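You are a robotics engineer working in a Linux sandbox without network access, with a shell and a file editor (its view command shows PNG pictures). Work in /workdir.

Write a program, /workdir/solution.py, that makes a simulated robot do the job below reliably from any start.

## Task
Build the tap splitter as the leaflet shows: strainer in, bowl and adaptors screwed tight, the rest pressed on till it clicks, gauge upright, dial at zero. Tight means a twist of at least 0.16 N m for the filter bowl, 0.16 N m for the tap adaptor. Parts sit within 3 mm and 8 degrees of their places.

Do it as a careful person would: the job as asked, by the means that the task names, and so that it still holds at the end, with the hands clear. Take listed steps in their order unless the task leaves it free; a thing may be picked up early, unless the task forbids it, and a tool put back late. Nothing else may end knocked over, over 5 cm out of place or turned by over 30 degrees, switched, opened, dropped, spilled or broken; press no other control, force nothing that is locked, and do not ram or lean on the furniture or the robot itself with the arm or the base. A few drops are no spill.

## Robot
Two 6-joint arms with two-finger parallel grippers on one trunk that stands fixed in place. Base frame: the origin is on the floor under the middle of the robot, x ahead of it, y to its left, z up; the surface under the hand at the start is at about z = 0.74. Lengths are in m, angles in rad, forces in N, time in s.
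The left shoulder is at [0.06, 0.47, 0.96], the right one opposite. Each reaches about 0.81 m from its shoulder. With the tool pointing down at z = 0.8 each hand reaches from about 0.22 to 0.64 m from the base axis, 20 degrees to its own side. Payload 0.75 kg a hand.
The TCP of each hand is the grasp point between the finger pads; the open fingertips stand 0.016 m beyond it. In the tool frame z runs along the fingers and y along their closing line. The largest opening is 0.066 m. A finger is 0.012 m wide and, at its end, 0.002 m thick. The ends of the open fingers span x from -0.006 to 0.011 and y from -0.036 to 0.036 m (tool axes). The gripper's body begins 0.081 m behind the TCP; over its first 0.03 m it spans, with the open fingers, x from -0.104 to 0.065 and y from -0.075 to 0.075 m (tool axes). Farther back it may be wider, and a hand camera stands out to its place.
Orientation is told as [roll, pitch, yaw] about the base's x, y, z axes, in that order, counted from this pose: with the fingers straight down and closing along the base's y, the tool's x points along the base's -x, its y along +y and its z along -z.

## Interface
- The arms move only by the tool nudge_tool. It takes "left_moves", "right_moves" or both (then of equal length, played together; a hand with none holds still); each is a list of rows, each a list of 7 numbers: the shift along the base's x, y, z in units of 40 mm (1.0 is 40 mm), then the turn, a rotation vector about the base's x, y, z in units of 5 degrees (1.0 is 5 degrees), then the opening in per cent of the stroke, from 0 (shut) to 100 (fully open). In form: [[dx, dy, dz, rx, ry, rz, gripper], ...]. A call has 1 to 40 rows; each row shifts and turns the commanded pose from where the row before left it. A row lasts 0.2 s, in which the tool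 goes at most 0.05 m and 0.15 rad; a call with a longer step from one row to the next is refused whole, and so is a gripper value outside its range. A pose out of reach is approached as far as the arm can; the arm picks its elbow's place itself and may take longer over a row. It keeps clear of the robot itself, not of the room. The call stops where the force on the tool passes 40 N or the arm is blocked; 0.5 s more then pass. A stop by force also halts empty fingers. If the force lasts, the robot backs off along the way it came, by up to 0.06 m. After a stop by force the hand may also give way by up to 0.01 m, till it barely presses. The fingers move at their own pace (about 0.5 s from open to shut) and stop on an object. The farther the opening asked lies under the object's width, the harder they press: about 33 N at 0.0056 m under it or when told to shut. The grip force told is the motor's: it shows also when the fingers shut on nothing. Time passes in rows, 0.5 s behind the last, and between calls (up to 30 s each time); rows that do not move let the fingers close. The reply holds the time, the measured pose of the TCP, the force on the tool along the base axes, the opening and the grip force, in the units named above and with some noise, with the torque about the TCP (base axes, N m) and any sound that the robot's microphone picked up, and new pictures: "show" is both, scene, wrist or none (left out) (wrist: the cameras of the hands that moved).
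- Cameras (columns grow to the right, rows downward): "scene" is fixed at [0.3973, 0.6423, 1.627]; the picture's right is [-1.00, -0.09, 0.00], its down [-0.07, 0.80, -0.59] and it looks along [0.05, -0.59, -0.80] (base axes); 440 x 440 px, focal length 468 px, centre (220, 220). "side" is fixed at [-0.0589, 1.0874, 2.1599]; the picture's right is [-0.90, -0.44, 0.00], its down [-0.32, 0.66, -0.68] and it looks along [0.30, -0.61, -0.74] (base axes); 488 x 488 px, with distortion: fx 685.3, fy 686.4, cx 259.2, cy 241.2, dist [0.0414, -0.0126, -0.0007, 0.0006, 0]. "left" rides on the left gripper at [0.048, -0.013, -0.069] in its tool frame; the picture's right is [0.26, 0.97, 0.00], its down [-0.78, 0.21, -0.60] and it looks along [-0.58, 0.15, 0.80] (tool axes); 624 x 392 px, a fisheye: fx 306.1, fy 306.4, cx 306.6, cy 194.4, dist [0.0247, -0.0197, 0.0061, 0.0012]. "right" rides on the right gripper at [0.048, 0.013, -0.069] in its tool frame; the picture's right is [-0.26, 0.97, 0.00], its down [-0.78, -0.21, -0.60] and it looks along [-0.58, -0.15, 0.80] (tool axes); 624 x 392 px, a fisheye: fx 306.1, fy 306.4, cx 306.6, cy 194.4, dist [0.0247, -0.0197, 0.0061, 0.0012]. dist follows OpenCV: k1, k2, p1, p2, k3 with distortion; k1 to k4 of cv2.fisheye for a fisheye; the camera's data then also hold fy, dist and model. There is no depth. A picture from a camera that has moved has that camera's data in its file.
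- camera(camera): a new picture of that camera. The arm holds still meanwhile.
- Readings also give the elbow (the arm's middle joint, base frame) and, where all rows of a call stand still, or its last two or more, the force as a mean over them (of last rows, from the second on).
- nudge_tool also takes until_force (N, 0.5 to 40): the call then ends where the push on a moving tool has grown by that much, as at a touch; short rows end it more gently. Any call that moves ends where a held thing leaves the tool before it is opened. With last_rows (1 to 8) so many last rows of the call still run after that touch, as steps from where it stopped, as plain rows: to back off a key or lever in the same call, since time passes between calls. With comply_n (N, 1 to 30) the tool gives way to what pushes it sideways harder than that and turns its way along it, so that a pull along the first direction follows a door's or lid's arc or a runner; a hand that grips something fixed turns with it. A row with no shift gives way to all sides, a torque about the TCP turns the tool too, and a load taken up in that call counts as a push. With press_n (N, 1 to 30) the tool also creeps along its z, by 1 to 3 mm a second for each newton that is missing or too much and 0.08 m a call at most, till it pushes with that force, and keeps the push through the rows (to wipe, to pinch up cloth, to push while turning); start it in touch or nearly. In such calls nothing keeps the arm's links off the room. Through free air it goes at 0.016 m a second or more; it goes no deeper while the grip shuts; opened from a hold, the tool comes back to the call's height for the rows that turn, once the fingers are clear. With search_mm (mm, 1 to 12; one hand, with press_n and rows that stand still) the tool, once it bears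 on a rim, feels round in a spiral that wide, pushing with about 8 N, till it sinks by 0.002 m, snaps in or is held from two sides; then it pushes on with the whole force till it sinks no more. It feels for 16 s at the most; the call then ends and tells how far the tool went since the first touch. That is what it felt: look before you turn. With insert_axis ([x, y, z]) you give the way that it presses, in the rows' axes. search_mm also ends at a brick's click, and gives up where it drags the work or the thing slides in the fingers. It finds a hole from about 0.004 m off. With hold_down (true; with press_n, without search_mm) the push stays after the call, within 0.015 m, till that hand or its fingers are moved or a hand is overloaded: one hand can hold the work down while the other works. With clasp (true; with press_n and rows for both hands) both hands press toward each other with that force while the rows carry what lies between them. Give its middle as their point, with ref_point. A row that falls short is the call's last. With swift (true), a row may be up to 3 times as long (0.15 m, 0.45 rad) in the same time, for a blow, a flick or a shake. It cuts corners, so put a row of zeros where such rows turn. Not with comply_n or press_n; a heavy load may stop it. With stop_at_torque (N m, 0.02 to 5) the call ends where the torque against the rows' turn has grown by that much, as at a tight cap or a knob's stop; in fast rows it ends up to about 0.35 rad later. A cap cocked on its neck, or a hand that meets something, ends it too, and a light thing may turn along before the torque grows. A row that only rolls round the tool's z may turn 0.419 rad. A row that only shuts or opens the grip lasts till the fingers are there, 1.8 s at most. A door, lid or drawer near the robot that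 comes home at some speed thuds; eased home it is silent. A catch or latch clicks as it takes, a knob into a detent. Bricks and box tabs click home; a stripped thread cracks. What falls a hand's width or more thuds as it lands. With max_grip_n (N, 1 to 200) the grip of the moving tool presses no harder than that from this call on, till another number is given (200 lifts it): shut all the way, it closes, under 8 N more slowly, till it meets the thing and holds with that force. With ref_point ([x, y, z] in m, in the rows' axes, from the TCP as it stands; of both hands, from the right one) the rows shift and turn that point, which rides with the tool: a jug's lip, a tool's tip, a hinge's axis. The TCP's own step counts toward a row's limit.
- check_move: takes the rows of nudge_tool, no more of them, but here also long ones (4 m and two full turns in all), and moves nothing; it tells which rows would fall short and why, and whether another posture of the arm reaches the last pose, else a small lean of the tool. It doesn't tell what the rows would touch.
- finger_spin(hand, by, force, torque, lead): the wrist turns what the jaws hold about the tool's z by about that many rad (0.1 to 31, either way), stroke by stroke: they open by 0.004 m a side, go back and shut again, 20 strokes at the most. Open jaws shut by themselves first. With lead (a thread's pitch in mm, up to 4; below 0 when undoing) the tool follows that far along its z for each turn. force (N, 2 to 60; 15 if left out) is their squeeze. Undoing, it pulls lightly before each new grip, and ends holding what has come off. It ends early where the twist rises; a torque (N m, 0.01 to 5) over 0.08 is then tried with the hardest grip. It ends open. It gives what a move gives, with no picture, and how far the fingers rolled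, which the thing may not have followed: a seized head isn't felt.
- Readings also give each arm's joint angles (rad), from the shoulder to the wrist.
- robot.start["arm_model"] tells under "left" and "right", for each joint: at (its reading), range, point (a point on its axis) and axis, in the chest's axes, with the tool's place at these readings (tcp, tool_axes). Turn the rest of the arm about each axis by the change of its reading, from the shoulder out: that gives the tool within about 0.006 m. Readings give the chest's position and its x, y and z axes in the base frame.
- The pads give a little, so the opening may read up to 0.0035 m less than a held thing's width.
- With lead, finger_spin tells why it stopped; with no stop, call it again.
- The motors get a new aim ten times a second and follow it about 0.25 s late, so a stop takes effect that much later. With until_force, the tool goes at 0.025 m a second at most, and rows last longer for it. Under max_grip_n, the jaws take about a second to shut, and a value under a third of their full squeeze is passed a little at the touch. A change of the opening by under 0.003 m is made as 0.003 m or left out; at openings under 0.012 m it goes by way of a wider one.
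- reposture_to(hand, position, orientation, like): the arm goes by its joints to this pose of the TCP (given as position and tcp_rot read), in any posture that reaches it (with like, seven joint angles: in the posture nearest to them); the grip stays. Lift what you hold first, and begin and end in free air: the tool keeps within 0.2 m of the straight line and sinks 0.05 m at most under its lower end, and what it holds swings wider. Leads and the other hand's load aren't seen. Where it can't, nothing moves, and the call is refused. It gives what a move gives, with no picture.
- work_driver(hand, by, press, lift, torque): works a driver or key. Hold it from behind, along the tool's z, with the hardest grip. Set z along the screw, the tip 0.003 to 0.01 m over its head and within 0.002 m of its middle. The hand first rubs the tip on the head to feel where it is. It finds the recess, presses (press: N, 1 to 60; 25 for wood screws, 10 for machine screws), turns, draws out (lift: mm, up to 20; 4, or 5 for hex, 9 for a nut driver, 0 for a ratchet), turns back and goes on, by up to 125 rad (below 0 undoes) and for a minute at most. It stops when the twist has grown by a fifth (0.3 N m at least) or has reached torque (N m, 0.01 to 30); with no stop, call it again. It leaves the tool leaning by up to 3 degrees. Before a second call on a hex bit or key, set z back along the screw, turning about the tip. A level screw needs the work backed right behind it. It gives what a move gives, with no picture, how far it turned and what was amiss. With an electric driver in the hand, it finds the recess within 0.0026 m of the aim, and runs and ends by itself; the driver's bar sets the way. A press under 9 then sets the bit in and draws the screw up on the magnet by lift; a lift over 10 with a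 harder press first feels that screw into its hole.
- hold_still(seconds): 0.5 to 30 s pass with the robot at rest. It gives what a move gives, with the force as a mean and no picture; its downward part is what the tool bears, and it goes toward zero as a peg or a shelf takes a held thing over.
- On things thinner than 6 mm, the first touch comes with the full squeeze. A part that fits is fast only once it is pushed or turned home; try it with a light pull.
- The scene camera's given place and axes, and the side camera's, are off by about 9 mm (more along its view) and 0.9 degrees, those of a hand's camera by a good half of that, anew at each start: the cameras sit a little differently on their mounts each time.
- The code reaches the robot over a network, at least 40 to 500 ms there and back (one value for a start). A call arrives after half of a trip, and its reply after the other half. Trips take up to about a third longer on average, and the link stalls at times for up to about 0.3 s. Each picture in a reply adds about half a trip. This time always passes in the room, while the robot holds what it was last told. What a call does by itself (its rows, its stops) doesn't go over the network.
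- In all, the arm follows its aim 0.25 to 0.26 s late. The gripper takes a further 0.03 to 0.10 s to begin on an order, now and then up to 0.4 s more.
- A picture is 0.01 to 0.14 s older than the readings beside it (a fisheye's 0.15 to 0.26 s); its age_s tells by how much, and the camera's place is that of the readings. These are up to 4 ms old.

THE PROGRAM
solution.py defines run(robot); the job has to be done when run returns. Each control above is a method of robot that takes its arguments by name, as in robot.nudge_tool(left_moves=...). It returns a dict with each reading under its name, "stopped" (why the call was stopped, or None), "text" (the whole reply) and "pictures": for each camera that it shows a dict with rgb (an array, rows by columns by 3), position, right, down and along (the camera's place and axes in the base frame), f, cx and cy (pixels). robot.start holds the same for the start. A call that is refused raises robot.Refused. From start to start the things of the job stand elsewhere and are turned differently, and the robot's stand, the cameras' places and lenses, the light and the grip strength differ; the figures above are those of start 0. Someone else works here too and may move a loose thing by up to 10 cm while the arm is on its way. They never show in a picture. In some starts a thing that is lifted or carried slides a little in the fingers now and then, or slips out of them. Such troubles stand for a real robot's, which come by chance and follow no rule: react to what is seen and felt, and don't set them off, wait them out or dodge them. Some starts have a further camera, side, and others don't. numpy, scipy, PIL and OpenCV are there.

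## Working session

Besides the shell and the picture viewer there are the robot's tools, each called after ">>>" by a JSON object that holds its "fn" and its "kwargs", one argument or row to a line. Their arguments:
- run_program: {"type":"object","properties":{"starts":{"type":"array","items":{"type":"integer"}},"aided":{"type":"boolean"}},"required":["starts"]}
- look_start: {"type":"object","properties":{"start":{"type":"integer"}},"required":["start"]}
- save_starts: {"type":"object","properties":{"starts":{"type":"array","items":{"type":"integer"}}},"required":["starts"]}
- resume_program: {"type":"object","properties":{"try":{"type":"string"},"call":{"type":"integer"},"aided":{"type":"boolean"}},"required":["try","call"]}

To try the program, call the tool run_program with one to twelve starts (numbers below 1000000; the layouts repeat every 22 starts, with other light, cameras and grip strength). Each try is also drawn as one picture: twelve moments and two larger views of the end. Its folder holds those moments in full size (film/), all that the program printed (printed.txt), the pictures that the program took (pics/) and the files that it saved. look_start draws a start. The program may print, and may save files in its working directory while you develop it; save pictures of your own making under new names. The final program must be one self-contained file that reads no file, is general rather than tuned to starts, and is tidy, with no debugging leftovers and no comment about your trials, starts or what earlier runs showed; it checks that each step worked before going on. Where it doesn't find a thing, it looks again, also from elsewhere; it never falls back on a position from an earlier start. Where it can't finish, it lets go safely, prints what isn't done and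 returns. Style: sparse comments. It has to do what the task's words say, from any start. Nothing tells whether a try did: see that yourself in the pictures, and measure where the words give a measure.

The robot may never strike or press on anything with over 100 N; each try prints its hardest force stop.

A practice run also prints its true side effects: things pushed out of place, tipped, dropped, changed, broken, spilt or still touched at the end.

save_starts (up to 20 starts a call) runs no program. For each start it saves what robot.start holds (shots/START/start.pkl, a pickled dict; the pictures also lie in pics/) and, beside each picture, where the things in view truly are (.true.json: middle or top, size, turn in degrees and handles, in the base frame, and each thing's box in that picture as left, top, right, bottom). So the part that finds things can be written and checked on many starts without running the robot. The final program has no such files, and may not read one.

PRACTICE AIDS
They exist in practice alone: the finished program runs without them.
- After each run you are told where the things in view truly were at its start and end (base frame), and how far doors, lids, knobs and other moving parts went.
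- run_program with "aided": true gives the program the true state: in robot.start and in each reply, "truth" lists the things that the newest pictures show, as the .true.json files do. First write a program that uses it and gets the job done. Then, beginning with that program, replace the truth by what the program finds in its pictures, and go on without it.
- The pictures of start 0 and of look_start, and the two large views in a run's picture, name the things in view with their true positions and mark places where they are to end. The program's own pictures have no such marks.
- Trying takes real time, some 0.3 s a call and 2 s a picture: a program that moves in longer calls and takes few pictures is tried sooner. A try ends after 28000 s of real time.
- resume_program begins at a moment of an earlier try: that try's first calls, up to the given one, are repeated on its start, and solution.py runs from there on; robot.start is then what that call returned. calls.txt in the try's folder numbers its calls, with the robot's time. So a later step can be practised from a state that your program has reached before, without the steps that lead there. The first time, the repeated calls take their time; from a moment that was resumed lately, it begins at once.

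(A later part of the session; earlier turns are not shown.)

```bash
cd /workdir; cat src/f_bench.py src/g_parts.py; cat dev/logged.py
```

```text
# ---------------------------------------------------------------- what is where

# Tool places (x, y, z, yaw, pitch) of the left hand for a survey of its side; the right hand mirrors them.
SURVEY = [(0.61, 0.44, 1.04, -200, 40), (0.31, 0.21, 0.98, -10, 20), (0.46, 0.17, 0.94, -100, 20),
          (0.47, 0.16, 0.96, -140, -30), (0.48, 0.12, 0.99, -180, 40), (0.42, 0.55, 1.02, -100, 10),
          (0.4, 0.47, 0.98, -120, 40)]
PARKED = np.array([0.25, -0.3, 1.9, 0, 1.5, 0.6])
ERRORS = np.r_[[0.015] * 3, 0.01, 0.01, 0.001, [0.025] * 6, [0.006] * 3, [0.01] * 3]
GROUND = (TABLETOP, pose((0, 0, TABLE)))


def mirrored(q, arm):
    return q * [arm.side, 1, 1, arm.side, 1, arm.side]


def lookout(arm, x, y, z, yaw, pitch):
    return backward(inv(arm.shoulder) @ pose((x, y * arm.side, z), rot(Z * arm.side * yaw * DEG) @ rot(Y * pitch * DEG) @ DOWN))


class Bench:
    """The table with the board and the parts on it, as the hand cameras see it."""

    def __init__(self, robot):
        self.robot = robot
        self.arms = [Arm(robot, hand) for hand in ('left', 'right')]
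        self.sightings, self.errors, self.board = [], np.zeros(39), None

    def shoot(self, arm):
        return Picture(self.robot.camera(camera=arm.hand)['pictures'][arm.hand], arm)

    def sight(self, picture, at, information, of_board):
        """Notes where the camera is as seen from the board or from the fingers."""
        lever = np.eye(6)
        lever[:3, 3:] = np.cross(np.eye(3), at[:3, 3] - picture.eye).T
        frame = np.kron(np.eye(2), at[:3, :3])
        doubt = inv(frame.T @ lever.T @ information @ lever @ frame + np.eye(6))
        doubt += np.diag(np.repeat([3e-4, 1.5e-3] if of_board else [1.5e-4, 1.5e-3], 3) ** 2)
        self.sightings.append((picture.arm, of_board, picture.joints, inv(at) @ picture.pose, np.linalg.cholesky(inv(doubt)).T))

    def calibrate(self):
        """Finds the errors of the arms' stands, joints and cameras, and the board's place, from all sightings."""
        def misfit(x):
            self.board = pose((*x[36:38], TABLE), rot(Z * x[38]))
            rest = [x[:36] / np.tile(ERRORS, 2), (x[36:] - self.errors[36:]) * 0.01]
            for arm, errors in zip(self.arms, (x[:18], x[18:36])):
                arm.correct(errors)
                own = [s[1:] for s in self.sightings if s[0] is arm]
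                if own:
                    of_board, joints, seen, weight = map(np.array, zip(*own))
                    camera = np.where(of_board[:, None, None], inv(self.board) @ arm.tool(joints), np.eye(4)) @ arm.mount
                    miss = np.einsum('nij,nj->ni', weight, between(seen, camera))
                    rest.append((miss / (1 + (miss ** 2).sum(1, keepdims=True) / 100) ** 0.25).ravel())
            return np.concatenate(rest)
        self.errors = least_squares(misfit, self.errors, x_scale=0.01, xtol=1e-4, ftol=1e-4, max_nfev=12).x
        misfit(self.errors)

    def sight_fingers(self, picture):
        picture.refresh()
        at, information, met = fit(picture.fingers, picture.tool, [picture], [], [0.008] * 3 + [0.015] * 3, (40, 25, 12, 6, 3, 2))
        if met > 0.5:
            self.sight(picture, at, information, False)
            self.calibrate()

    def sight_board(self, picture, scene=(GROUND,), span=0.0):
        """Fits the board to the picture, after a search over the span, and calibrates with it if it fits well."""
        picture.refresh()
        at, reaches = self.board, (6, 3, 2)
        if span:
            backdrops, reaches = [picture.backdrop(scene)], (16, 10, 6, 3, 2)
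            turns = range(-180, 180, 10) if span > 0.1 else (-6, -3, 0, 3, 6)
            at = scan(BOARD, [moved(at, np.r_[0, 0, 0, Z * a * DEG]) for a in turns], [picture], backdrops, span, 19, 30)[0]
            at = scan(BOARD, [moved(at, np.r_[0, 0, 0, Z * a * DEG]) for a in range(-6, 7, 2)], [picture], backdrops, span / 8, 7, 40)[0]
        at, information, met = fit(BOARD, at, [picture], scene, [0.03] * 3 + [0.06] * 3, reaches)
        if met > 0.58:
            self.sight(picture, at, information, True)
            self.calibrate()
        return met > 0.58

    def survey(self):
        """Takes pictures of both sides of the table and calibrates the arms on the board."""
        self.errors[36] = 0.5
        for arm in self.arms:
            self.sight_fingers(Picture(self.robot.start['pictures'][arm.hand], arm))
            arm.begin(mirrored(PARKED, arm))
            arm.grip = 35
            arm.follow([arm.planned] * 4)
            self.sight_fingers(self.shoot(arm))
            arm.grip = 100
        pictures = []
        for arm in self.arms:
            for view in SURVEY:
                arm.follow([lookout(arm, *view)] * 3)
                pictures.append(self.shoot(arm))
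            arm.follow([mirrored(PARKED, arm)])
        waiting = pictures[1:] + pictures[:1]
        for span in (0.2, 0.06):
            for picture in list(waiting):
                known = sum(s[1] for s in self.sightings if s[0] is picture.arm)
                if self.sight_board(picture, span=span if not any(s[1] for s in self.sightings) else 0.06 if known < 4 else 0.02):
                    waiting.remove(picture)
        for picture in pictures:
            picture.refresh()
        return pictures


COUNTS = dict(strainer=1, bowl=1, adaptor=3, handle=3, dial=1, gauge=1, connector=1, sprinkler=1, nozzle=1)
# Telling colours of each kind, with their heights over the table.
SIGNS = dict(strainer=[(RED, 48), (RED, 10)], bowl=[(GLASS, 25)], adaptor=[(GREY, 16)], handle=[(RED, 12)],
             dial=[(ORANGE, 14)], gauge=[(WHITE, 30), (BRASS, 22)], connector=[(LIME, 16)], sprinkler=[(BLUE, 30)],
             nozzle=[(ORANGE, 18)])
KEYED = dict(handle=np.pi, dial=2 * np.pi, gauge=2 * np.pi)
ON_TABLE, ON_BOARD = [0.01, 0.01, 6e-4, 2e-3, 2e-3, 0.5], [0.01, 0.01, 0.005, 0.15, 0.15, 0.5]


def rests(kind):
    """The poses in which a part can lie on the table, with its middle over the origin."""
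    shape, tilts = SHAPES[kind], np.arange(-1, 182) * DEG
    heights = -((shape.corners - shape.middle) @ spin(0, tilts)[:, 2, :3].T).min(0)
    stable = [i for i in range(1, 182) if heights[i] <= heights[max(i - 15, 0):i + 16].min()]
    return [pose((0, 0, TABLE + heights[i])) @ spin(0, tilts[i]) @ pose(-shape.middle) for i in stable]


RESTS = {kind: rests(kind)[:2] if kind == 'strainer' else rests(kind) for kind in SHAPES}


class Part:
    def __init__(self, kind, at, score):
        self.kind, self.shape, self.pose, self.score = kind, SHAPES[kind], at, score
        self.mounted, self.turned = False, 0.0

    @property
    def middle(self):
        return apply(self.pose, self.shape.middle)


def judge(shape, at, pictures, backdrops):
    """The share of the shape's visible area whose colours speak for it."""
    support, area = sum(p.evidence(shape, at, b) for p, b in zip(pictures, backdrops))[:, 0]
    return support / (area + 0.5 * shape.radius ** 2)


def needle_turned(at, pictures):
    """An upright gauge's pose, turned so that its needle lies where the pictures show red."""
    turns = np.arange(0, 360, 3) * DEG
    spokes = spin(2, turns + 225 * DEG)[:, None, :3, 0] * np.arange(4, 13)[:, None] * MM + Z * 30 * MM
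    red = 0
    for picture in pictures:
        pixels, seen = picture.project(apply(at, spokes))
        rgb = cv2.remap(picture.rgb, pixels.astype(np.float32), None, cv2.INTER_LINEAR)
        red = red + (np.clip(rgb[..., 0] - rgb[..., 1] + 0.04, 0, 0.2) * seen).sum(1)
    return at @ spin(2, turns[ndimage.gaussian_filter1d(red, 2, mode='wrap').argmax()])


def refit(kind, at, pictures, backdrops, scene, reaches):
    """A lying part fitted to the pictures, with its score."""
    shape = SHAPES[kind]
    spread = ON_TABLE if apply(at, shape.corners)[:, 2].min() < TABLE + 0.008 else ON_BOARD
    if kind not in KEYED and abs(at[2, 2]) > 0.9:
        spread = spread[:5] + [1e-4]
    at, _, met = fit(shape, at, pictures, scene, spread, reaches)
    if kind == 'gauge' and at[2, 2] > 0.99:
        at, _, met = fit(shape, needle_turned(at, pictures), pictures, scene, spread[:5] + [0.03], (2, 2))
    return Part(kind, at, judge(shape, at, pictures, backdrops) * met ** 0.5)


def examine(kind, spot, pictures, backdrops, scene):
    """The part of this kind that best explains what the pictures show at a spot of the table."""
    shape, poses = SHAPES[kind], []
    for rest in RESTS[kind]:
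        period = KEYED.get(kind, 0) if abs(rest[2, 2]) > 0.99 else 2 * np.pi
        poses += [pose(spot - Z * TABLE) @ spin(2, a) @ rest for a in np.arange(0, period + 1e-3 * (not period), 22.5 * DEG)]
    return max((refit(kind, at, pictures, backdrops, scene, (5, 3, 2))
                for at in scan(shape, poses, pictures, backdrops, 0.018, 10)[:3]), key=lambda p: p.score)


def search(wanted, pictures, scene):
    """Parts of the wanted kinds (with repeats) that the pictures show on the scene's first two things, the table and the board."""
    backdrops = [p.backdrop(scene) for p in pictures]
    grid = np.stack(np.meshgrid(np.arange(0.18, 0.86, 0.004), np.arange(-0.72, 0.72, 0.004), TABLE, indexing='ij'), -1)[:, :, 0]
    sky = np.array([0.5, 0, 100])
    rays = unit(grid.reshape(-1, 3) - sky)
    grid[..., 2] = ndimage.percentile_filter((sky[2] + rays[:, 2] * cast(scene[:2], sky, rays)[0]).reshape(grid.shape[:2]), 30, 9)
    candidates = []
    for kind in sorted(set(wanted)):
        heat = 0
        for colour, height in SIGNS[kind]:
            votes, seen = map(np.array, zip(*[p.votes(grid + Z * height * MM, colour, b) for p, b in zip(pictures, backdrops)]))
            share = votes.sum(0) / (seen.sum(0) + 1)
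            heat = np.maximum(heat, ndimage.gaussian_filter(share, 1.3) - ndimage.gaussian_filter(share, 8))
        peaks = np.argwhere((heat == ndimage.maximum_filter(heat, 11)) & (heat > 0.1))
        for i, j in sorted(peaks, key=lambda p: -heat[tuple(p)])[:wanted.count(kind) + (6 if kind == 'strainer' else 3)]:
            views = seen[:, max(i - 3, 0):i + 4, max(j - 3, 0):j + 4].mean((1, 2)) ** 2 / [norm(p.eye - grid[i, j]) for p in pictures]
            chosen = [k for k in np.argsort(-views)[:3] if views[k] > 0]
            if chosen:
                candidates.append(examine(kind, grid[i, j], [pictures[k] for k in chosen], [backdrops[k] for k in chosen], scene))
    found = []
    for part in sorted(candidates, key=lambda p: -p.score):
        if (part.score > 0.25 and sum(p.kind == part.kind for p in found) < wanted.count(part.kind)
                and all(norm(p.middle - part.middle) > 0.025 for p in found)):
            found.append(part)
    search.candidates = candidates  # dbg
    return found


import pickle, time, traceback, os, copy
np.set_printoptions(precision=2, suppress=True, linewidth=200)
class Logged:
    def __init__(self, robot):
        self.robot, self.start, self.Refused, self.log, self.base = robot, robot.start, robot.Refused, [], 0
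        self.time, self.truth = 0, []
    def __getattr__(self, name):
        def call(**kw):
            r = getattr(self.robot, name)(**kw)
            keep = dict(r)
            if r.get('pictures'):
                keep['pictures'] = {k: {a: b for a, b in v.items() if a != 'rgb'} for k, v in r['pictures'].items()}
            self.log.append((name, kw, keep))
            extra = [l for l in r['text'].split('\n') if 'heard' in l or 'sound' in l.lower() or 'click' in l or 'out of reach' in l]
            self.time = r.get('time_s', self.time)
            if 'truth' in r and name == 'camera': self.truth = r['truth']
            if r.get('stopped') or extra: say('    !', str(r.get('stopped')).replace('stopped in ', '').replace('; the commanded pose is now the measured one', '')[:75], *extra)
            return r
        return call
    def dump(self):
        pickle.dump((self.start, self.log), open('log.pkl', 'wb'))
import io
class _P(pickle.Pickler):
    def persistent_id(self, o):
        if isinstance(o, Logged): return 'robot'
        if isinstance(o, type) and globals().get(o.__name__) is o and o.__name__[0].isupper() and o.__name__ != 'Rotation': return 'c:' + o.__name__
        if isinstance(o, Shape):
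            for k, v in list(SHAPES.items()) + [('BOARD', BOARD), ('LEAFLET', LEAFLET)]:
                if v is o: return 's:' + k
class _U(pickle.Unpickler):
    def persistent_load(self, k):
        return LOG if k == 'robot' else globals()[k[2:]] if k[0] == 'c' or k[2:].isupper() else SHAPES[k[2:]]
def checkpoint(b, extra=None):
    n = LOG.base + len(LOG.log)
    with open('state%d.pkl' % n, 'wb') as f: _P(f).dump((b, extra))
    say('checkpoint', n)
def restore(run, n):
    LOG.base = n
    return _U(open('/workdir/runs/%s/state%d.pkl' % (run, n), 'rb')).load()
_DBG = open('dbg.txt', 'w', buffering=1)
_print = print
import re
def say(*a): _print('%d %.0f' % (LOG.base + len(LOG.log), LOG.time), re.sub(r'(?<=\S) +', ' ', ' '.join(map(str, a))).replace('[ ', '[').replace(' ]', ']').replace(', ', ' '), file=_DBG)
def print(*a, **k): _print(*a, **k); say('##', *a)
def f6(v): return (v * [1e3, 1e3, 1e3, 57.3, 57.3, 57.3]).round(1)
def state(arm): return 'F%s Tz%.2f o%.1f' % (arm.wrench[:3].round().astype(int), arm.wrench[5], arm.opening * 1e3)
_NAME = {'mesh strainer':'strainer','filter bowl':'bowl','tap adaptor':'adaptor','valve handle':'handle','timer dial':'dial','pressure gauge':'gauge','hose connector':'connector','sprinkler head':'sprinkler','spray nozzle':'nozzle'}
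def true(part):
    t = sorted([t for t in LOG.truth if _NAME.get(t['name']) == part.kind], key=lambda t: norm(part.middle - t['centre']))
    if not t: return ''
    return 'T%s d%s tilt %d/%d yaw %d/%d' % (t[0]['centre'], ((part.middle - t[0]['centre']) * 1e3).round(1).tolist(), angle(part.pose[:3, 2], Z) / DEG + .5, t[0]['tilt'], heading(part.pose[:2, 0]) / DEG, t[0]['yaw'])
def peek(b, part=None):
    if not PEEK or 'truth' not in LOG.start or not (b.held or part): return ''
    LOG.camera(camera=b.arm.hand)
    return true(part or Part(b.held.kind, b.arm.tool() @ b.hold, 0))
PEEK = True
_main = run
def run(robot):
    global LOG
    LOG = Logged(robot)
    try:
        _main(LOG)
    finally:
        LOG.dump()
        say('cpu', round(time.process_time()))
```

```bash
cd /workdir; cat src/h_plan.py
```

```text
# ---------------------------------------------------------------- grasps and routes

# Heights and widths (mm) at which each kind can be gripped.
GRIPS = dict(strainer=[(44, 19.4), (33, 19)], bowl=[(44, 42), (30, 42)], adaptor=[(9, 32.8)], handle=[(12, 17.8), (12, 43.6)],
             dial=[(10, 41.8)], gauge=[(22.5, 44.2)], connector=[(37, 27.6), (15, 29.8)], sprinkler=[(45, 46.2), (16, 29.8)],
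             nozzle=[(40, 26), (15, 29.8)])
PAD = np.array([3.6, 0, 8]) * MM
SLACK, APPROACH = 0.016, 0.05
WALL, TRUNK = 0.85, (0.18, 0.835)
SPOTS = ([(0.33, y) for y in (0, 0.07, -0.07, 0.16, -0.16, 0.26, -0.26)]
         + [(x, s * y) for s in (1, -1) for x, y in ((0.34, 0.37), (0.43, 0.33), (0.44, 0.45), (0.53, 0.4), (0.52, 0.53))])


@functools.lru_cache()
def grasps(kind):
    """Tool poses in a part's axes, in groups that its symmetry makes alike, and the width that each group grips.

    Each comes with an eased pose, for standing the part up from a tilt that it will right by itself."""
    shape, period = SHAPES[kind], KEYED.get(kind)
    alike, found = spin(2, np.arange(0, 2 * np.pi - 1e-6, period or 15 * DEG)), []
    holds = itertools.product(GRIPS[kind], np.arange(0, period or 0.1, 15 * DEG))
    for (height, width), turn in zip(GRIPS[kind], (0, np.pi / 2)) if kind == 'handle' else holds:
        for pitch in np.arange(-135, 136, 7.5) * DEG:
            ease = np.sign(pitch) * np.clip(abs(pitch) - 40 * DEG, 0, (6 if shape.middle[2] > 0.022 else 18) * DEG)
            grasp, eased = (spin(2, turn) @ pose(Z * (height * MM + rise)) @ spin(1, a) @ pose(r=DOWN) @ pose(-PAD)
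                            for a, rise in ((pitch, 0), (pitch - ease, 0.014 * np.sin(abs(ease)))))
            if shape.distance(apply(grasp, np.r_[finger_points(width * MM), BODY]), 0.01).min() > -1.2 * MM:
                found.append((alike @ grasp, alike @ eased, width * MM))
    return [np.array(column) for column in zip(*found)]


def roomy(width):
    return min(width + SLACK, STROKE)


def squared(kind, hold):
    """The hold that closing fingers make of this one: the part's axis, and a handle's wings, square to them."""
    closing = hold[1, :3] * [1, 1, 0]
    if kind == 'handle':
        closing[abs(closing[:2]).argmin()] = 0
    return pose(PAD, rot(swing(hold[:3, :3] @ closing, Y))) @ pose(-PAD) @ hold


def forearm(arm, q):
    elbow = arm.base @ spin(2, q[:, 0]) @ spin(1, q[:, 1]) @ pose((0.06, 0, 0.3)) @ spin(1, q[:, 2])
    return elbow[:, None, :3, 3] + np.linspace(0.06, 0.3, 7)[:, None] * elbow[:, None, :3, 2]


def clearance(arm, q, opening, scene, load=None, within=0.03):
    """For rows of joint angles: how near the arm comes to the table, to the robot itself or to anything in the scene."""
    q = np.reshape(q, (-1, 6))
    tools, fingers = arm.tool(q), finger_points(opening)
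    own = np.concatenate([fingers, BODY * [1, -arm.side, 1]] + ([] if load is None else [apply(load[1], load[0].corners[::2])]))
    points = np.concatenate([np.einsum('nij,mj->nmi', tools[:, :3, :3], own) + tools[:, None, :3, 3], forearm(arm, q)], 1)
    padding = np.zeros(points.shape[1])
    padding[len(fingers):len(fingers) + len(BODY)], padding[len(own):] = 0.002, 0.04
    x, y, z = np.moveaxis(points, -1, 0)
    gaps = np.min([z - TABLE + 0.003, WALL - x, np.maximum(x - TRUNK[0], z - TRUNK[1]),
                   np.maximum(np.hypot(x - 0.06, abs(y) - 0.47) - 0.1, z - 1.02)], 0)
    for shape, at in scene:
        gaps = np.minimum(gaps, shape.distance(apply(inv(at), points.reshape(-1, 3)), within + 0.04).reshape(gaps.shape))
    return np.minimum((gaps - padding).min(1), within)


def route(arm, goal, scene, load=None):
    """Joint angles to pass on the way to the goal, with as little lift as keeps the arm well clear."""
    start, opening = arm.planned, max(arm.opening, arm.grip / 100 * STROKE)
    lifts = [np.array([0, -a, b, 0, a - b, 0]) for a, b in ((0.08, 0), (0.16, 0), (0.3, 0.1), (0.5, 0.3), (0.7, 0.45))]
    ways = ([[goal]] + [[start + lift, goal + lift, goal] for lift in lifts]
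            + [[start + lifts[2], mirrored(PARKED, arm), goal + lifts[2], goal]])
    ends = clearance(arm, [start, goal], opening, scene, load)
    best = (-np.inf, None)
    for way in ways:
        way = [np.clip(q, LOWEST, HIGHEST) for q in way[:-1]] + [goal]
        path = np.concatenate([np.linspace(a, b, int(abs(b - a).max() / 0.06) + 3) for a, b in zip([start] + way, way)])
        places = arm.tool(path)[:, :3, 3]
        needed = np.minimum(0.025, np.minimum(ends[0] + 0.2 * norm(places - places[0], axis=1),
                                              ends[1] + 0.2 * norm(places - places[-1], axis=1)))
        spare = (clearance(arm, path, opening, scene, load) - needed).min()
        if spare > -0.003:
            return way
        best = max(best, (spare, way), key=lambda b: b[0])
    return best[1]


def straight(arm, start, goal, step=0.012):
    move = between(start, goal)
    count = int(max(norm(move[:3]) / step, norm(move[3:]) / 0.12)) + 1
    return list(arm.solve(np.array([moved(start, move * (k + 1) / count) for k in range(count)])))


def withdrawn(tool, distance=APPROACH):
    """The tool drawn back from a grasp, between straight up and along its fingers."""
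    return shifted(tool, distance * unit(Z - tool[:3, 2]))


Move = collections.namedtuple('Move', 'arm grasp tool place opening final')
SCREWED = dict(bowl=2.7 * MM, adaptor=1.8 * MM)


def free_spots(scene):
    points = np.c_[SPOTS, np.full(len(SPOTS), TABLE + 0.01)]
    return points[np.min([shape.distance(apply(inv(at), points), 0.1) for shape, at in scene], 0) > 0.055] * [1, 1, 0]


def strain(q):
    """Grows as the elbow straightens, where its friction reads as a large force."""
    return (0.25 / np.maximum(q[..., 2] - 0.45, 0.01)) ** 2


class Planner:
    """Finds the cheapest chain of grasps and set-downs that brings a part to its seat."""

    def __init__(self, arms, part, seat, scene, staged, whim):
        self.arms, self.part, self.scene = arms, part, scene
        self.grasps, self.eased, self.widths = grasps(part.kind)
        self.places = np.array([seat, part.pose] + (self.stages() if staged else []))
        self.standing = (self.places[:, 2, 2] > 0.99) & (np.arange(len(self.places)) > 1)
        self.costs = np.stack([self.rough(arm) for arm in arms], 1)
        self.checked = np.isinf(self.costs)
        random = np.random.default_rng(whim)
        self.costs += min(whim, 4) * (random.random(self.costs.shape[:3]) + random.random((len(self.places), 2, 1)))[..., None] / 2

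    def stages(self):
        kind, places = self.part.kind, []
        for rest in RESTS[kind]:
            tilt = angle(rest[:3, 2], Z)
            if tilt < 0.1 or 1.2 < tilt < 2.1 and angle(self.part.pose[:3, 2], Z) > 0.5:
                turns = np.arange(0, 2 * np.pi if tilt > 0.1 else KEYED.get(kind, 0.1), 30 * DEG)
                places += [pose(spot) @ spin(2, turn) @ rest for spot in free_spots(self.scene) for turn in turns]
        return places

    def tool(self, place, group, member):
        return self.places[place] @ np.where(self.standing[place, None, None], self.eased[group, member], self.grasps[group, member])

    def rough(self, arm):
        """Costs by place, group of grasps and member, from reach and lean alone."""
        down, eased = (-np.einsum('pj,gmj->pgm', self.places[:, 2, :3], g[..., :3, 2]) for g in (self.grasps, self.eased))
        down, ease = np.where(self.standing[:, None, None], eased, down), self.standing[:, None, None] * (eased - down)
        sideways = abs(np.einsum('pj,gmj->pgm', self.places[:, 2, :3], self.grasps[..., :3, 1]))
        chosen = np.nonzero((down > np.cos(61 * DEG)) & (sideways < 0.55))
        tools = self.tool(*chosen)
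        q = arm.solve(tools)
        room = np.minimum(leeway(q), leeway(arm.solve(pose(Z * APPROACH) @ tools)) + 0.02)
        lean = np.arccos(np.minimum(down[chosen], 1)) / (45 * DEG)
        costs = np.full(down.shape, np.inf)
        costs[chosen] = np.where(room > 0.03, 0.04 / np.maximum(room, 0.03) + 3 * sideways[chosen] + 4 * ease[chosen]
                                 + np.where(chosen[0] == 0, 3 * lean + 8 * lean ** 3 + 2 * strain(q), lean ** 2), np.inf)
        return costs

    def check(self, place, side, groups):
        """Adds the nearness to other things to the costs of the cheapest grasps of these groups at a place."""
        arm, costs = self.arms[side], np.where(self.checked[place, side], np.inf, self.costs[place, side] + groups[:, None])
        for node in np.argsort(costs, None)[:6]:
            group, member = np.unravel_index(node, costs.shape)
            if costs[group, member] < np.inf:
                tool = self.tool(place, group, member)
                tools = [tool, withdrawn(tool, 0.02), withdrawn(tool)]
                if place == 0 and self.part.kind in SCREWED:
                    tools += [self.places[0] @ spin(2, -a * DEG) @ self.grasps[group, member] for a in (25, 50, 75)]
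                q = arm.solve(np.array(tools))
                gap = clearance(arm, q, roomy(self.widths[group]), self.scene).min() if leeway(q).min() > 0.01 else 0
                if place == 0:
                    gap = min(gap, clearance(arm, q[0], self.widths[group], self.scene)[0] + 0.001)
                self.costs[place, side, group, member] += (0.004 / gap) ** 2 if gap > 0.002 else np.inf
                self.checked[place, side, group, member] = True

    def solve(self, steps):
        """The cost and the moves of the best chain of at most so many grasps."""
        for _ in range(2000):
            costs = self.costs.min(3)
            holding, lying = [costs[0]], []
            for _ in range(steps - 1):
                lying.append((costs + holding[-1]).min((1, 2)) + 5)
                lying[-1][:2] = np.inf
                holding.append((costs + lying[-1][:, None, None]).min(0))
            totals = np.array(holding) + costs[1]
            if totals.min() == np.inf:
                break
            left, side, group = np.unravel_index(totals.argmin(), totals.shape)
            moves, place, sure = [], 1, True
            for left in range(left, -1, -1):
                goal = (costs[:, side, group] + lying[left - 1]).argmin() if left else 0
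                first, last = self.costs[[place, goal], side, group].argmin(1)
                for here, there, member in ((place, goal, first), (goal, place, last)):
                    if not self.checked[here, side, group, member]:
                        self.check(here, side, costs[there, side] - 10 * (np.arange(len(self.widths)) == group) * MM)
                        sure = False
                moves.append(Move(self.arms[side], self.grasps[group, first], self.tool(goal, group, last), self.places[goal],
                                  roomy(self.widths[group]), goal == 0))
                if left:
                    place, (side, group) = goal, np.unravel_index((costs[goal] + holding[left - 1]).argmin(), costs.shape[1:])
            if sure:
                return totals.min(), moves
        return np.inf, []


def plan(arms, part, seat, scene, whim=0):
    """The cost and the moves that bring the part to its seat. A whim varies the choice."""
    direct = Planner(arms, part, seat, scene, False, whim).solve(1)
    return direct if direct[0] < 8 else Planner(arms, part, seat, scene, True, whim).solve(4)


def pinches(kind):
    """Where fingertips can take a part at all: a point, a closing line (None for any across the axis) and a width."""
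    if kind == 'handle':
        return [((0, 0, 13), Y, 17.8), ((0, 0, 15), X, 43.6)] + [((x, 0, z), Y, 5.5) for x in (-16, 16) for z in (14, 18)]
    more = dict(bowl=[(8, 43.4)], adaptor=[(34, 15.4)], dial=[(13, 41.8)], gauge=[(25, 44.2)], connector=[(7, 29.8), (64, 17)],
                sprinkler=[(7, 29.8)], nozzle=[(7, 29.8), (55, 21)], strainer=[(6, 19.4)])
    return [((0, 0, height), None, width) for height, width in GRIPS[kind] + more[kind]]


def snatch(arms, part, scene, whim=0):
    """The cost and the move of the best fingertip grasp on a part that no proper grasp reaches."""
    random, best = np.random.default_rng(whim), (np.inf, [])
    for arm, (point, line, width) in itertools.product(arms, pinches(part.kind)):
        turns, opening = Rotation.random(60000, random).as_matrix(), min(width * MM + 0.011, STROKE)
        for spread in (0.1, 0.06, 0.03, 0):
            tools = pose(apply(part.pose, np.multiply(point, MM))) @ np.tile(np.eye(4), (len(turns), 1, 1))
            tools[:, :3, :3] = turns
            tools = tools @ pose(-PAD - Z * 0.003)
            closing, q = turns[:, :, 1] @ part.pose[:3, :3], arm.solve(tools)
            skew = np.arcsin(np.minimum(abs(closing[:, 2]) if line is None else norm(np.cross(closing, line), axis=1), 1))
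            costs = (4 * (skew / 0.5) ** 2 + 3 * turns[:, 2, 1] ** 2 + (1 + turns[:, 2, 2]) ** 2 + np.minimum(strain(q), 6) / 2
                     + 0.01 / np.maximum(leeway(q), 1e-3))
            some = np.flatnonzero((skew < 40 * DEG) & (turns[:, 2, 2] < -0.3) & (leeway(q) > 0.005))[:300]
            if not len(some):
                break
            backs = arm.solve(np.array([withdrawn(tools[i], 0.025) for i in some]))
            gaps = np.min([clearance(arm, q[some], opening, scene), clearance(arm, backs, opening, scene),
                           3 * clearance(arm, q[some], opening, [(part.shape, part.pose)], within=0.01)], 0)
            costs = costs[some] + 0.008 / np.maximum(gaps, 1e-3) - 1e3 * np.minimum(gaps - 1e-3, 0) + 50 * (leeway(backs) < 0)
            if costs.min() < min(best[0], 22) and gaps[costs.argmin()] > MM:
                best = costs.min(), [Move(arm, inv(part.pose) @ tools[some[costs.argmin()]], None, None, opening, False)]
            print(arm.hand, point, spread, len(some), round(costs.min(), 1), round(gaps[costs.argmin()] * 1e3, 1), round(skew[some[costs.argmin()]] / DEG), q[some[costs.argmin()]])  # tmp
            turns = Rotation.from_rotvec(random.normal(0, spread, (300, 3))).as_matrix() @ np.resize(turns[some][np.argsort(costs)[:8]], (300, 3, 3))
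    return best


def lay_down(arm, part, hold, opening, scene):
    """A move that puts the held part on a free spot: upright if the grasp allows, else in another rest or as it hangs."""
    shape, now = part.shape, arm.tool() @ hold
    hanging = pose(r=now[:3, :3]) @ pose(-shape.middle)
    hanging = shifted(hanging, Z * (TABLE + 0.004 - apply(hanging, shape.corners)[:, 2].min()))
    lays = [(hanging, 9)]
    for rest in RESTS[part.kind]:
        rolls = [0] if abs(rest[2, 2]) > 0.99 else np.arange(0, 2 * np.pi, np.pi if part.kind == 'handle' else 30 * DEG)
        lays += [(rest @ spin(2, roll), 2 * angle(rest[:3, 2], Z)) for roll in rolls]
    turns = spin(2, np.arange(0, 360, 20) * DEG)
    places = np.concatenate([pose(spot) @ turns @ lay for lay, _ in lays for spot in free_spots(scene)])
    tools = places @ inv(hold)
    q = arm.solve(tools)
    room = np.minimum(leeway(q), leeway(arm.solve(pose(Z * APPROACH) @ tools)))
    costs = (np.repeat([cost for _, cost in lays], len(places) // len(lays)) + 4 * (1 + tools[:, 2, 2]) ** 2 + strain(q)
             + 0.04 / np.maximum(room, 1e-4) + 4 * norm(places[:, :2, 3] - now[:2, 3], axis=1))
    for lift, some in itertools.product((0, 0.004, 0.012), np.array_split(np.argsort(costs)[:600], 12)):
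        q = arm.solve(pose(Z * lift) @ tools[some])
        good = some[(room[some] > 0.02) & (clearance(arm, q, opening, scene) > 0.003)]
        if len(good):
            return Move(arm, inv(hold), shifted(tools[good[0]], Z * lift), places[good[0]], opening, False)
    raise Mishap('there is no place to put the %s down' % part.kind)
```

```bash
cd /workdir; cat src/i_work.py
```

```text
# ---------------------------------------------------------------- handling

Step = collections.namedtuple('Step', 'kind seat rim')
# Kind, place on the board, height (mm) of the foot when home, and how much higher it stands on the seat's rim.
STEPS = [Step(kind, pose(np.r_[place, height] * MM), rim * MM) for kind, place, height, rim in (
    [('strainer', FILTER, 50, 12), ('bowl', FILTER, 52, 12.3)] + [('adaptor', o, 50.5, 11.5) for o in OUTLETS]
    + [('handle', v, 49.5, 8.5) for v in VALVES] + [('gauge', POST, 56.5, 10), ('dial', TIMER, 54.8, 9.5)]
    + [(kind, o, 69, 21) for kind, o in zip(('connector', 'sprinkler', 'nozzle'), OUTLETS)])]
FIRM, SLID = [6e-4, 1e-3, 5e-4, 0.006, 0.006, 0.03], [0.005, 1e-3, 0.005, 0.04, 0.2, 0.1]
# The score that a true fit of each kind gets, and the shares of it at which a part counts as seen or as surely seen.
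SCORES = dict(strainer=0.33, bowl=0.45, adaptor=0.5, handle=0.5, dial=0.62, gauge=0.66, connector=0.35, sprinkler=0.62, nozzle=0.35)
SEEN, SURE = 0.58, 0.8
THREAD = 6 * np.pi


class Handler(Bench):
    """Finds, picks up and sets down parts. One arm works at a time; hold is the held part's pose in its tool's axes."""

    def __init__(self, robot):
        super().__init__(robot)
        self.leaflet, self.parts, self.arm, self.held, self.hold = None, [], None, None, None
        self.stale, self.random = False, np.random.default_rng(0)

    def scene(self, *left_out):
        return ([(BOARD, self.board), (LEAFLET, self.leaflet)]
                + [(p.shape, p.pose) for p in self.parts if p not in left_out and p is not self.held])

    def loose(self, kind):
        return [p for p in self.parts if p.kind == kind and not p.mounted]

    def take_stock(self):
        pictures = self.survey()
        views, scene = [pictures[i] for i in (0, 4, 7, 11)], [GROUND, (BOARD, self.board)]
        backdrops = [p.backdrop(scene) for p in views]
        poses = [pose((0.68, self.board[1, 3], TABLE), rot(Z * a * DEG)) for a in range(-120, -59, 10)]
        at = scan(LEAFLET, poses, views, backdrops, 0.15, 21, 50)[0]
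        at = scan(LEAFLET, [moved(at, np.r_[0, 0, 0, Z * a * DEG]) for a in range(-6, 7, 3)], views, backdrops, 0.02, 9, 60)[0]
        self.leaflet = fit(LEAFLET, at, views, scene, [0.03, 0.03, 1e-4, 1e-4, 1e-4, 0.1], (12, 6, 3))[0]
        self.update(pictures)

    def update(self, pictures):
        """Finds all loose parts anew; one that these pictures miss keeps its last place."""
        before = [p for p in self.parts if not p.mounted]
        self.parts = [p for p in self.parts if p.mounted]
        wanted = list((collections.Counter(COUNTS) - collections.Counter(p.kind for p in self.parts)).elements())
        self.parts, self.stale = self.parts + search(wanted, pictures, [GROUND] + self.scene()), False
        for part in before:
            if len(self.loose(part.kind)) < wanted.count(part.kind) and all(norm(p.middle - part.middle) > 0.03 for p in self.parts):
                self.parts.append(part)
        say('stock', [(p.kind, p.middle.round(3).tolist(), round(float(p.score), 2)) for p in self.parts if not p.mounted])  # dbg

    def look_round(self):
        """Surveys the table again, from places that differ each time."""
        pictures = []
        for arm in sorted(self.arms, key=lambda a: a is not self.arm):
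            self.use(arm)
            arm.grip = 100
            for view in SURVEY + [(0.33, 0.42, 0.98, 0, 0), (0.4, 0.02, 1.0, -90, 0)]:
                views = view + self.random.uniform(-1, 1, (20, 5)) * [0.04, 0.04, 0.02, 50, 15]
                q = np.array([lookout(arm, *v) for v in views])
                q = q[(leeway(q) > 0.1) & (q[:, 2] > 0.8) & (clearance(arm, q, STROKE, self.scene()) > 0.025)]
                if len(q):
                    self.go(arm.tool(q[0]))
                    pictures.append(self.shoot(arm))
        self.update(pictures)

    def use(self, arm):
        """Makes this arm the working one, once the other is out of the way."""
        if self.arm is not arm:
            if self.arm:
                self.go(self.arm.tool(mirrored(PARKED, self.arm)))
            if arm:
                arm.begin(mirrored(PARKED, arm))
        self.arm = arm

    def lose(self, part):
        self.parts.remove(part)
        self.stale = True

    def check_hold(self):
        if self.held and self.arm.opening < 1.5 * MM:
            part, self.held = self.held, None
            self.lose(part)
            raise Mishap('the %s left the fingers' % part.kind)

    def go(self, tool):
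        arm, load = self.arm, self.held and (self.held.shape, self.hold)
        for pace in (1, 0.5, 0.3):
            arm.trim = np.zeros(6)
            way = route(arm, arm.solve(tool), self.scene(), load)
            arrived = arm.follow(way + way[-1:], pace)
            self.check_hold()
            if arrived and arm.unsure:
                lead = arm.lead
                arm.begin(way[-1] + lead)
                if not arm.unsure:
                    arm.planned, arm.lead = way[-1], lead
            if arrived:
                return
        raise Mishap('the way is blocked')

    def glide(self, goal, pace=0.3):
        arm = self.arm
        for _ in range(3):
            way = straight(arm, arm.tool(arm.planned), goal)
            arrived = arm.follow(way + way[-1:], pace)
            self.check_hold()
            if arrived or goal[2, 3] < arm.tool()[2, 3]:
                break

    def clasp(self, opening, **options):
        self.arm.grip = float(np.clip(100 * opening / STROKE, 0, 100))
        for _ in range(2):
            if self.arm.follow([self.arm.planned] * 2, **options):
                break

    def let_go(self, opening):
        self.held = None
        self.clasp(opening)
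        self.glide(withdrawn(self.arm.tool(self.arm.planned)), 0.4)

    def relocate(self, part):
        """Looks at a lying part and fits it anew. Tells whether it lies about as it was thought to."""
        picture, scene = self.shoot(self.arm), [GROUND] + self.scene(part)
        seen = refit(part.kind, part.pose, [picture], [picture.backdrop(scene)], scene, (10, 5, 3, 2))
        say('  relocate', part.kind, f6(between(part.pose, seen.pose)), round(seen.score, 2), true(seen))  # dbg
        if seen.score < SURE * SCORES[part.kind]:
            others = [p for p in search([part.kind], [picture], scene) if p.score > seen.score + 0.08]
            seen = (others + [seen])[0]
            say('   search', f6(between(part.pose, seen.pose)), round(seen.score, 2), true(seen))  # dbg
        if seen.score < SEEN * SCORES[part.kind]:
            self.lose(part)
            return False
        change, part.pose = between(part.pose, seen.pose), seen.pose
        return norm(change[:3]) < 0.008 and norm(change[3:]) < 12 * DEG

    def look_at_hold(self):
        """Finds from a new picture how the part sits in the fingers. Gives the picture, if the part shows in it."""
        part, picture, scene = self.held, self.shoot(self.arm), [GROUND] + self.scene()
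        backdrops, axes = [picture.backdrop(scene)], picture.tool[:3, :3]

        def fitted(at, spread, reaches, bonus=0.0):
            at, _, met = fit(part.shape, at, [picture], scene, spread, reaches, axes)
            return judge(part.shape, at, [picture], backdrops) * met ** 0.5 / SCORES[part.kind] + bonus, at

        at = picture.tool @ self.hold
        fits = [fitted(at, FIRM, (8, 4, 2, 2), 0.08), fitted(at, SLID, (16, 8, 4, 2, 2))]
        if max(f[0] for f in fits) < SURE + 0.08:
            shifts = np.array([(x, 0, z) for x in range(-12, 13, 3) for z in range(-12, 19, 3)]) * MM @ axes.T
            swung = [picture.tool @ pose(PAD) @ spin(1, b) @ spin(0, a) @ pose(-PAD) @ self.hold
                     for a in np.arange(-1, 2) * 20 * DEG for b in np.arange(-4, 5) * 15 * DEG]
            fits += [fitted(at, SLID, (12, 6, 3, 2), -0.08) for at in sweep(part.shape, swung, shifts, [picture], backdrops, 30)[:4]]
        score, at = max(fits, key=lambda f: f[0])
        centre = pose(apply(inv(self.hold), PAD))  # dbg
        say('  in hand', f6(between(self.hold @ centre, inv(picture.tool) @ at @ centre)), np.round([s for s, a in fits], 2), true(Part(part.kind, at, 0)))  # dbg
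        self.check_hold()
        if score > SEEN:
            self.hold = inv(picture.tool) @ at
            return picture

    def pick(self, part, move):
        """Looks at the part from near by and takes it, unless it lies otherwise than planned for."""
        self.use(move.arm)
        arm = move.arm
        arm.grip = 100 * move.opening / STROKE
        self.go(withdrawn(part.pose @ move.grasp))
        if not self.relocate(part):
            return False
        tool = part.pose @ move.grasp
        near = withdrawn(tool, 0.03)
        arm.settle(near, unit(tool[:3, 3] - near[:3, 3]), 1.5 * MM)
        self.glide(tool)
        if norm(between(tool, arm.tool())[:3]) > 0.007:
            raise Mishap('the fingers met something on the way to the ' + part.kind)
        self.clasp(0, max_grip_n=16 if part.kind == 'strainer' else 200)
        self.held, self.hold = part, inv(arm.tool()) @ part.pose
        self.hold = squared(part.kind, shifted(self.hold, -Y * apply(self.hold @ move.grasp, PAD)[1]))
        say('  grip', f6(between(tool, arm.tool())), arm.opening, round(move.opening, 4), arm.reply[arm.hand + '_grip_force'])  # dbg
        self.check_hold()
        self.glide(shifted(tool, Z * APPROACH) if move.tool is not None else withdrawn(tool), 0.5)
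        self.look_at_hold()
        return True

    def feasible(self, tool, opening):
        q = self.arm.solve(np.array([tool, withdrawn(tool, 0.02), shifted(tool, Z * 0.035)]))
        return leeway(q).min() > 0 and clearance(self.arm, q, opening - 0.3 * SLACK, self.scene()).min() > 0.5 * MM

    def set_down(self, move=None):
        """Puts the held part on the table, as the move says if it still can, and lets go."""
        arm, part = self.arm, self.held
        opening = move.opening if move else roomy(arm.opening)
        tool = None if not move or move.tool is None else move.tool @ inv(move.grasp) @ inv(self.hold)
        if tool is None or not self.feasible(tool, opening):
            move = lay_down(arm, part, self.hold, opening, self.scene())
            tool = move.tool
        self.go(shifted(tool, Z * APPROACH))
        hold = self.hold
        if self.look_at_hold() and norm(between(hold, self.hold)[3:]) > 8 * DEG:
            raise Mishap('the %s slid in the fingers' % part.kind)
        rise = TABLE - apply(tool @ self.hold, part.shape.corners)[:, 2].min()
        tool = shifted(tool, Z * max(rise, 0.002 - clearance(arm, arm.solve(tool), opening, [])[0]))
        arm.settle(shifted(tool, Z * 0.015), tolerance=2.5 * MM)
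        self.glide(shifted(tool, -Z * 0.002), 0.15)
        at = arm.tool() @ self.hold
        say('  set down', f6(between(tool, arm.tool())), round(angle(at[:3, 2], move.place[:3, 2]) / DEG, 1))  # dbg
        part.pose = pose(at[:3, 3], rot(swing(at[:3, 2], move.place[:3, 2])) @ at[:3, :3])
        part.pose[2, 3] = move.place[2, 3]
        self.let_go(opening)
        self.relocate(part)


# ---------------------------------------------------------------- the job

class Builder(Handler):
    def align(self, move, step):
        """Brings the held part just over its seat. Gives the tool's pose for the part being home."""
        arm, part, above = self.arm, self.held, Z * (step.rim + 0.009)
        tool = move.tool @ inv(move.grasp) @ inv(self.hold)
        if not self.feasible(tool, move.opening):
            raise Mishap('the %s sits too far off in the fingers' % part.kind)
        self.go(shifted(tool, Z * (step.rim + 0.028)))
        for look in range(4):
            picture = self.look_at_hold()
            if not picture:
                raise Mishap('the %s does not show in the fingers' % part.kind)
            scene = [GROUND, (part.shape, picture.tool @ self.hold)] + self.scene()[1:]
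            board, _, met = fit(BOARD, self.board, [picture], scene, [0.001] * 3 + [0.003] * 3, (6, 3, 2))
            say('  board', f6(between(self.board @ step.seat, board @ step.seat)), round(met, 2))  # dbg
            seat = pose((board @ step.seat)[:3, 3], self.board[:3, :3])
            turn = inv(seat) @ picture.tool @ self.hold
            turn, period = heading(turn[:2, 0] + turn[1::-1, 1] * [1, -1]), KEYED.get(part.kind, 1e-6)
            tool = seat @ spin(2, np.round(turn / period) * period) @ inv(self.hold)
            if not self.feasible(tool, move.opening):
                raise Mishap('the %s sits too far off in the fingers' % part.kind)
            miss = between(seat, pose((picture.tool @ self.hold)[:3, 3], seat[:3, :3]))
            if look and norm(miss[:2]) < 1.6 * MM and norm(between(tool, picture.tool)[3:]) < 2.5 * DEG:
                break
            arm.settle(shifted(tool, above), tolerance=(0.7 if part.kind in KEYED else 1) * MM)
        return tool

    def height(self, tool):
        say('   at', f6(between(tool, self.arm.tool())), state(self.arm), peek(self))  # dbg
        return self.arm.tool()[2, 3] - tool[2, 3]

    def enter(self, move, step):
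        """Gets the held part past its seat's rim. Gives the tool's pose for the part being home."""
        arm = self.arm
        for attempt in range(4):
            tool = self.align(move, step)
            self.glide(shifted(tool, Z * max(step.rim - 0.0075, 0.002)), 0.15)
            if attempt and self.height(tool) > step.rim - 0.0022:
                arm.seek(6 if step.kind == 'strainer' else 9)
                self.check_hold()
            if self.height(tool) < step.rim - 0.0022:
                return tool
            self.glide(shifted(tool, Z * (step.rim + 0.02)))
        raise Mishap('the %s does not find its seat' % step.kind)

    def press(self, tool, step):
        """Pushes the held part down till it clicks, with one fresh start; the strainer only has to reach the bottom."""
        for force in (6, 8, 8) if step.kind == 'strainer' else (10, 13, 17, 21, 25, 29, 32, 35, 2, 2, 16, 26, 33, 36):
            if self.arm.clicked or step.kind == 'strainer' and self.height(tool) < 0.0015:
                break
            self.arm.push(force, tool)
            self.check_hold()
            self.height(tool)  # dbg

    def stroke_plan(self, part):
        """The grasp and the angles of the longest clockwise stroke that the arm can make with the part on its seat."""
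        height, width = GRIPS[part.kind][0]
        turns, best = -np.arange(0, 720, 7.5) * DEG, (0, None, None)
        for lean in np.arange(-45, 46, 5) * DEG:
            grasp = pose(Z * height * MM) @ spin(1, lean) @ pose(r=DOWN) @ pose(-PAD)
            q = self.arm.solve(part.pose @ spin(2, turns) @ grasp)
            good = (leeway(q) > 0.04) & (q[:, 2] > 0.75) & np.r_[True, abs(np.diff(q[:, 5])) < 1]
            if good.any():
                good[good] = clearance(self.arm, q[good], roomy(width * MM), self.scene(part)) > 0.004
            for run in ndimage.find_objects(ndimage.label(good)[0]):
                best = max(best, ((len(turns[run]) - 1) * (1 - abs(lean)), grasp, turns[run]), key=lambda b: b[0])
        if not best[0]:
            raise Mishap('there is no room to turn the ' + part.kind)
        return best[1:]

    def twist(self, part, grasp, turns, pace):
        """Turns the held part about its axis, following its thread. Gives how many steps it went and whether it stalled."""
        arm, pitch, done = self.arm, SCREWED[part.kind] / (2 * np.pi), 0
        way = np.array([arm.solve(part.pose @ pose(Z * pitch * (a - turns[0])) @ spin(2, a) @ grasp) for a in turns])
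        for _ in range(5):
            arrived = arm.follow(way[min(done + 1, len(way) - 1):], pace, -Z * 3, stop_at_torque=0.32)
            before, done = done, np.argmin(norm(way - arm.joints, axis=1))
            say('   twist', round((turns[0] - turns[done]) / DEG), f6(between(arm.tool(way[done]), arm.tool())), state(arm), peek(self, part))  # dbg
            stalled = 'torque' in str(arm.reply['stopped']) and done - before < 2 and pace < 0.3
            if stalled or arrived:
                break
            pace = 0.2
        part.pose = part.pose @ pose(Z * pitch * (turns[done] - turns[0]))
        part.turned += turns[0] - turns[done]
        return done, stalled

    def screw(self, part, step):
        """Turns a part that has taken its thread, stroke by stroke, till it stalls or the fingers slip. Tells whether it is tight."""
        arm, width = self.arm, GRIPS[part.kind][0][1] * MM
        grasp, turns = self.stroke_plan(part)
        say('  strokes', round(angle(grasp[:3, 2], -Z) / DEG), round(np.ptp(turns) / DEG))  # dbg
        start = part.pose @ spin(2, turns[0]) @ grasp
        arm.grip = 100 * roomy(width) / STROKE
        self.go(withdrawn(start))
        way, torques, stalls, tight = straight(arm, withdrawn(start), start), [], 0, False
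        while part.turned < 2 * THREAD and stalls < 4:
            arm.settle(part.pose @ spin(2, turns[0]) @ grasp, route=way, tolerance=2 * MM)
            self.clasp(0, max_grip_n=200)
            if abs(arm.opening - width) > 0.006:
                break
            done, stalled = self.twist(part, grasp, turns, 1.0 if part.turned + np.ptp(turns) < 0.9 * THREAD else 0.45)
            part.pose[2, 3] = max(part.pose[2, 3], (self.board @ step.seat)[2, 3])
            torques, stalls = torques + [arm.wrench[5]], stalls + stalled
            tight = part.turned > 0.9 * THREAD and (stalled or torques[-1] > np.median(torques[:3]) + 0.2)
            if tight:
                arm.push(0)
                break
            self.clasp(roomy(width))
            way = [arm.solve(part.pose @ spin(2, a) @ grasp) for a in turns[done::-1]]
        say('  total', round(part.turned / DEG), stalls, tight)  # dbg
        self.let_go(roomy(width))
        return tight

    def start_thread(self, tool):
        """Turns the held part on as far as the present grasp allows."""
        arm, part, turns = self.arm, self.held, -np.arange(0, 200, 7.5) * DEG
        arm.push(8, tool)
        part.pose, part.turned = shifted(tool @ self.hold, Z * self.height(tool)), 0.0
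        q = arm.solve(part.pose @ spin(2, turns) @ inv(self.hold))
        good = (leeway(q) > 0) & (clearance(arm, q, roomy(arm.opening), self.scene()) > 0.001) & np.r_[True, abs(np.diff(q[:, 5])) < 1]
        self.twist(part, inv(self.hold), turns[:max(2, np.cumprod(good).sum())], 0.7)

    def inspect(self, part, step):
        """Looks at a part on its seat. Tells whether it sits as it should."""
        picture, scene = self.shoot(self.arm), [GROUND] + self.scene(part)
        seen = refit(part.kind, part.pose, [picture], [picture.backdrop(scene)], scene, (12, 6, 3, 2))
        board = fit(BOARD, self.board, [picture], [GROUND, (part.shape, seen.pose)] + scene[2:], [0.001] * 3 + [0.003] * 3, (6, 3, 2))[0]
        off = between(step.seat, inv(board) @ seen.pose)
        off[5] = wrap(off[5], KEYED.get(part.kind, 1e-6))
        say('  inspect', part.kind, f6(off), round(seen.score, 2), true(seen))  # dbg
        return seen.score > SEEN * SCORES[part.kind] and norm(off[:2]) < 0.006 and abs(off[2]) < 0.007 and abs(off[5]) < 8 * DEG

    def install(self, move, step):
        """Puts the held part on its seat and lets go. It counts as mounted once it has clicked or taken its thread."""
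        arm, part = self.arm, self.held
        arm.clicked = False
        tool = self.enter(move, step)
        if part.kind in SCREWED:
            self.start_thread(tool)
            part.mounted = True
        else:
            self.press(tool, step)
            part.pose = shifted(tool @ self.hold, Z * (0 if arm.clicked else self.height(tool)))
            arm.push(0)
        self.let_go(move.opening)
        part.mounted |= arm.clicked or part.kind == 'strainer'

    def next_move(self, step, whim):
        """The loose part that is best brought to this step's seat, and its first move."""
        seat = self.board @ step.seat
        parts = [p for p in self.loose(step.kind) if norm(p.middle[:2] - seat[:2, 3]) < 0.04] or self.loose(step.kind)
        plans = [(*plan(self.arms, part, seat, self.scene(part), whim), part) for part in parts]
        if not any(moves for _, moves, _ in plans):
            plans = [(*snatch(self.arms, part, self.scene(part), whim), part) for part in parts]
        cost, moves, part = min(plans, key=lambda p: p[0], default=(0, [], None))
        say(step.kind, round(cost, 1), [(m.arm.hand, round(angle(m.tool[:3, 2], -Z) / DEG) if m.tool is not None else None, round(apply(m.grasp, PAD)[2] * 1e3)) for m in moves])  # dbg
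        return part, moves[0] if moves else None

    def recover(self):
        """Frees the working hand: puts down what it holds, and draws back."""
        for _ in range(3):
            try:
                if self.arm and self.held:
                    self.glide(shifted(self.arm.tool(), Z * 0.03))
                    self.set_down()
                elif self.arm:
                    self.let_go(max(self.arm.opening + 0.4 * SLACK, 0.026))
                return
            except Mishap as mishap:
                print('Trouble:', mishap)

    def fetch_ahead(self):
        """Brings out the parts that could not be taken when their turn comes, while the board is still bare."""
        fitted, awkward = [], []
        for step in STEPS:
            seat = self.board @ step.seat
            for part in [p for p in self.loose(step.kind) if p not in [f[0] for f in fitted]][:1]:
                scene = self.scene(part, *(f[0] for f in fitted)) + [(f[0].shape, f[1]) for f in fitted]
                if not plan(self.arms, part, seat, scene)[1]:
                    awkward.append((part, seat))
                fitted.append((part, seat))
        for part, seat in awkward:
            for _ in range(3):
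                moves = part in self.parts and (plan(self.arms, part, seat, self.scene(part))[1]
                                                or snatch(self.arms, part, self.scene(part))[1])
                say('fetch', part.kind, part.middle, bool(moves))  # dbg
                try:
                    if not moves or self.pick(part, moves[0]) and not self.set_down():
                        break
                except Mishap as mishap:
                    print('Trouble:', mishap)
                    self.recover()

    def mount(self, step):
        """Tells whether the step could be done."""
        part, setbacks = None, 0
        for _ in range(24):
            try:
                if part and part.mounted:
                    if (part.kind not in SCREWED or self.screw(part, step)) and self.inspect(part, step):
                        return True
                    part.mounted, self.stale = False, True
                    raise Mishap('the %s is not home' % part.kind)
                if self.stale:
                    self.look_round()
                part, move = self.next_move(step, setbacks)
                if not move:
                    self.stale = True
                    raise Mishap('no %s is in sight and in reach' % step.kind)
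                if self.pick(part, move):
                    if move.final:
                        self.install(move, step)
                    else:
                        self.set_down(move)
            except Mishap as mishap:
                print('Trouble:', mishap)
                setbacks += 1
                self.recover()
                if setbacks > 8:
                    break
        return False


def run(robot):
    builder, left = Builder(robot), list(STEPS)
    builder.take_stock()
    checkpoint(builder)  # dbg
    builder.fetch_ahead()
    while left and builder.mount(left[0]):
        left.pop(0)
        checkpoint(builder)  # dbg
    builder.use(None)
    print('Not done: ' + ', '.join(step.kind for step in left) if left else 'The tap splitter is built.')
```

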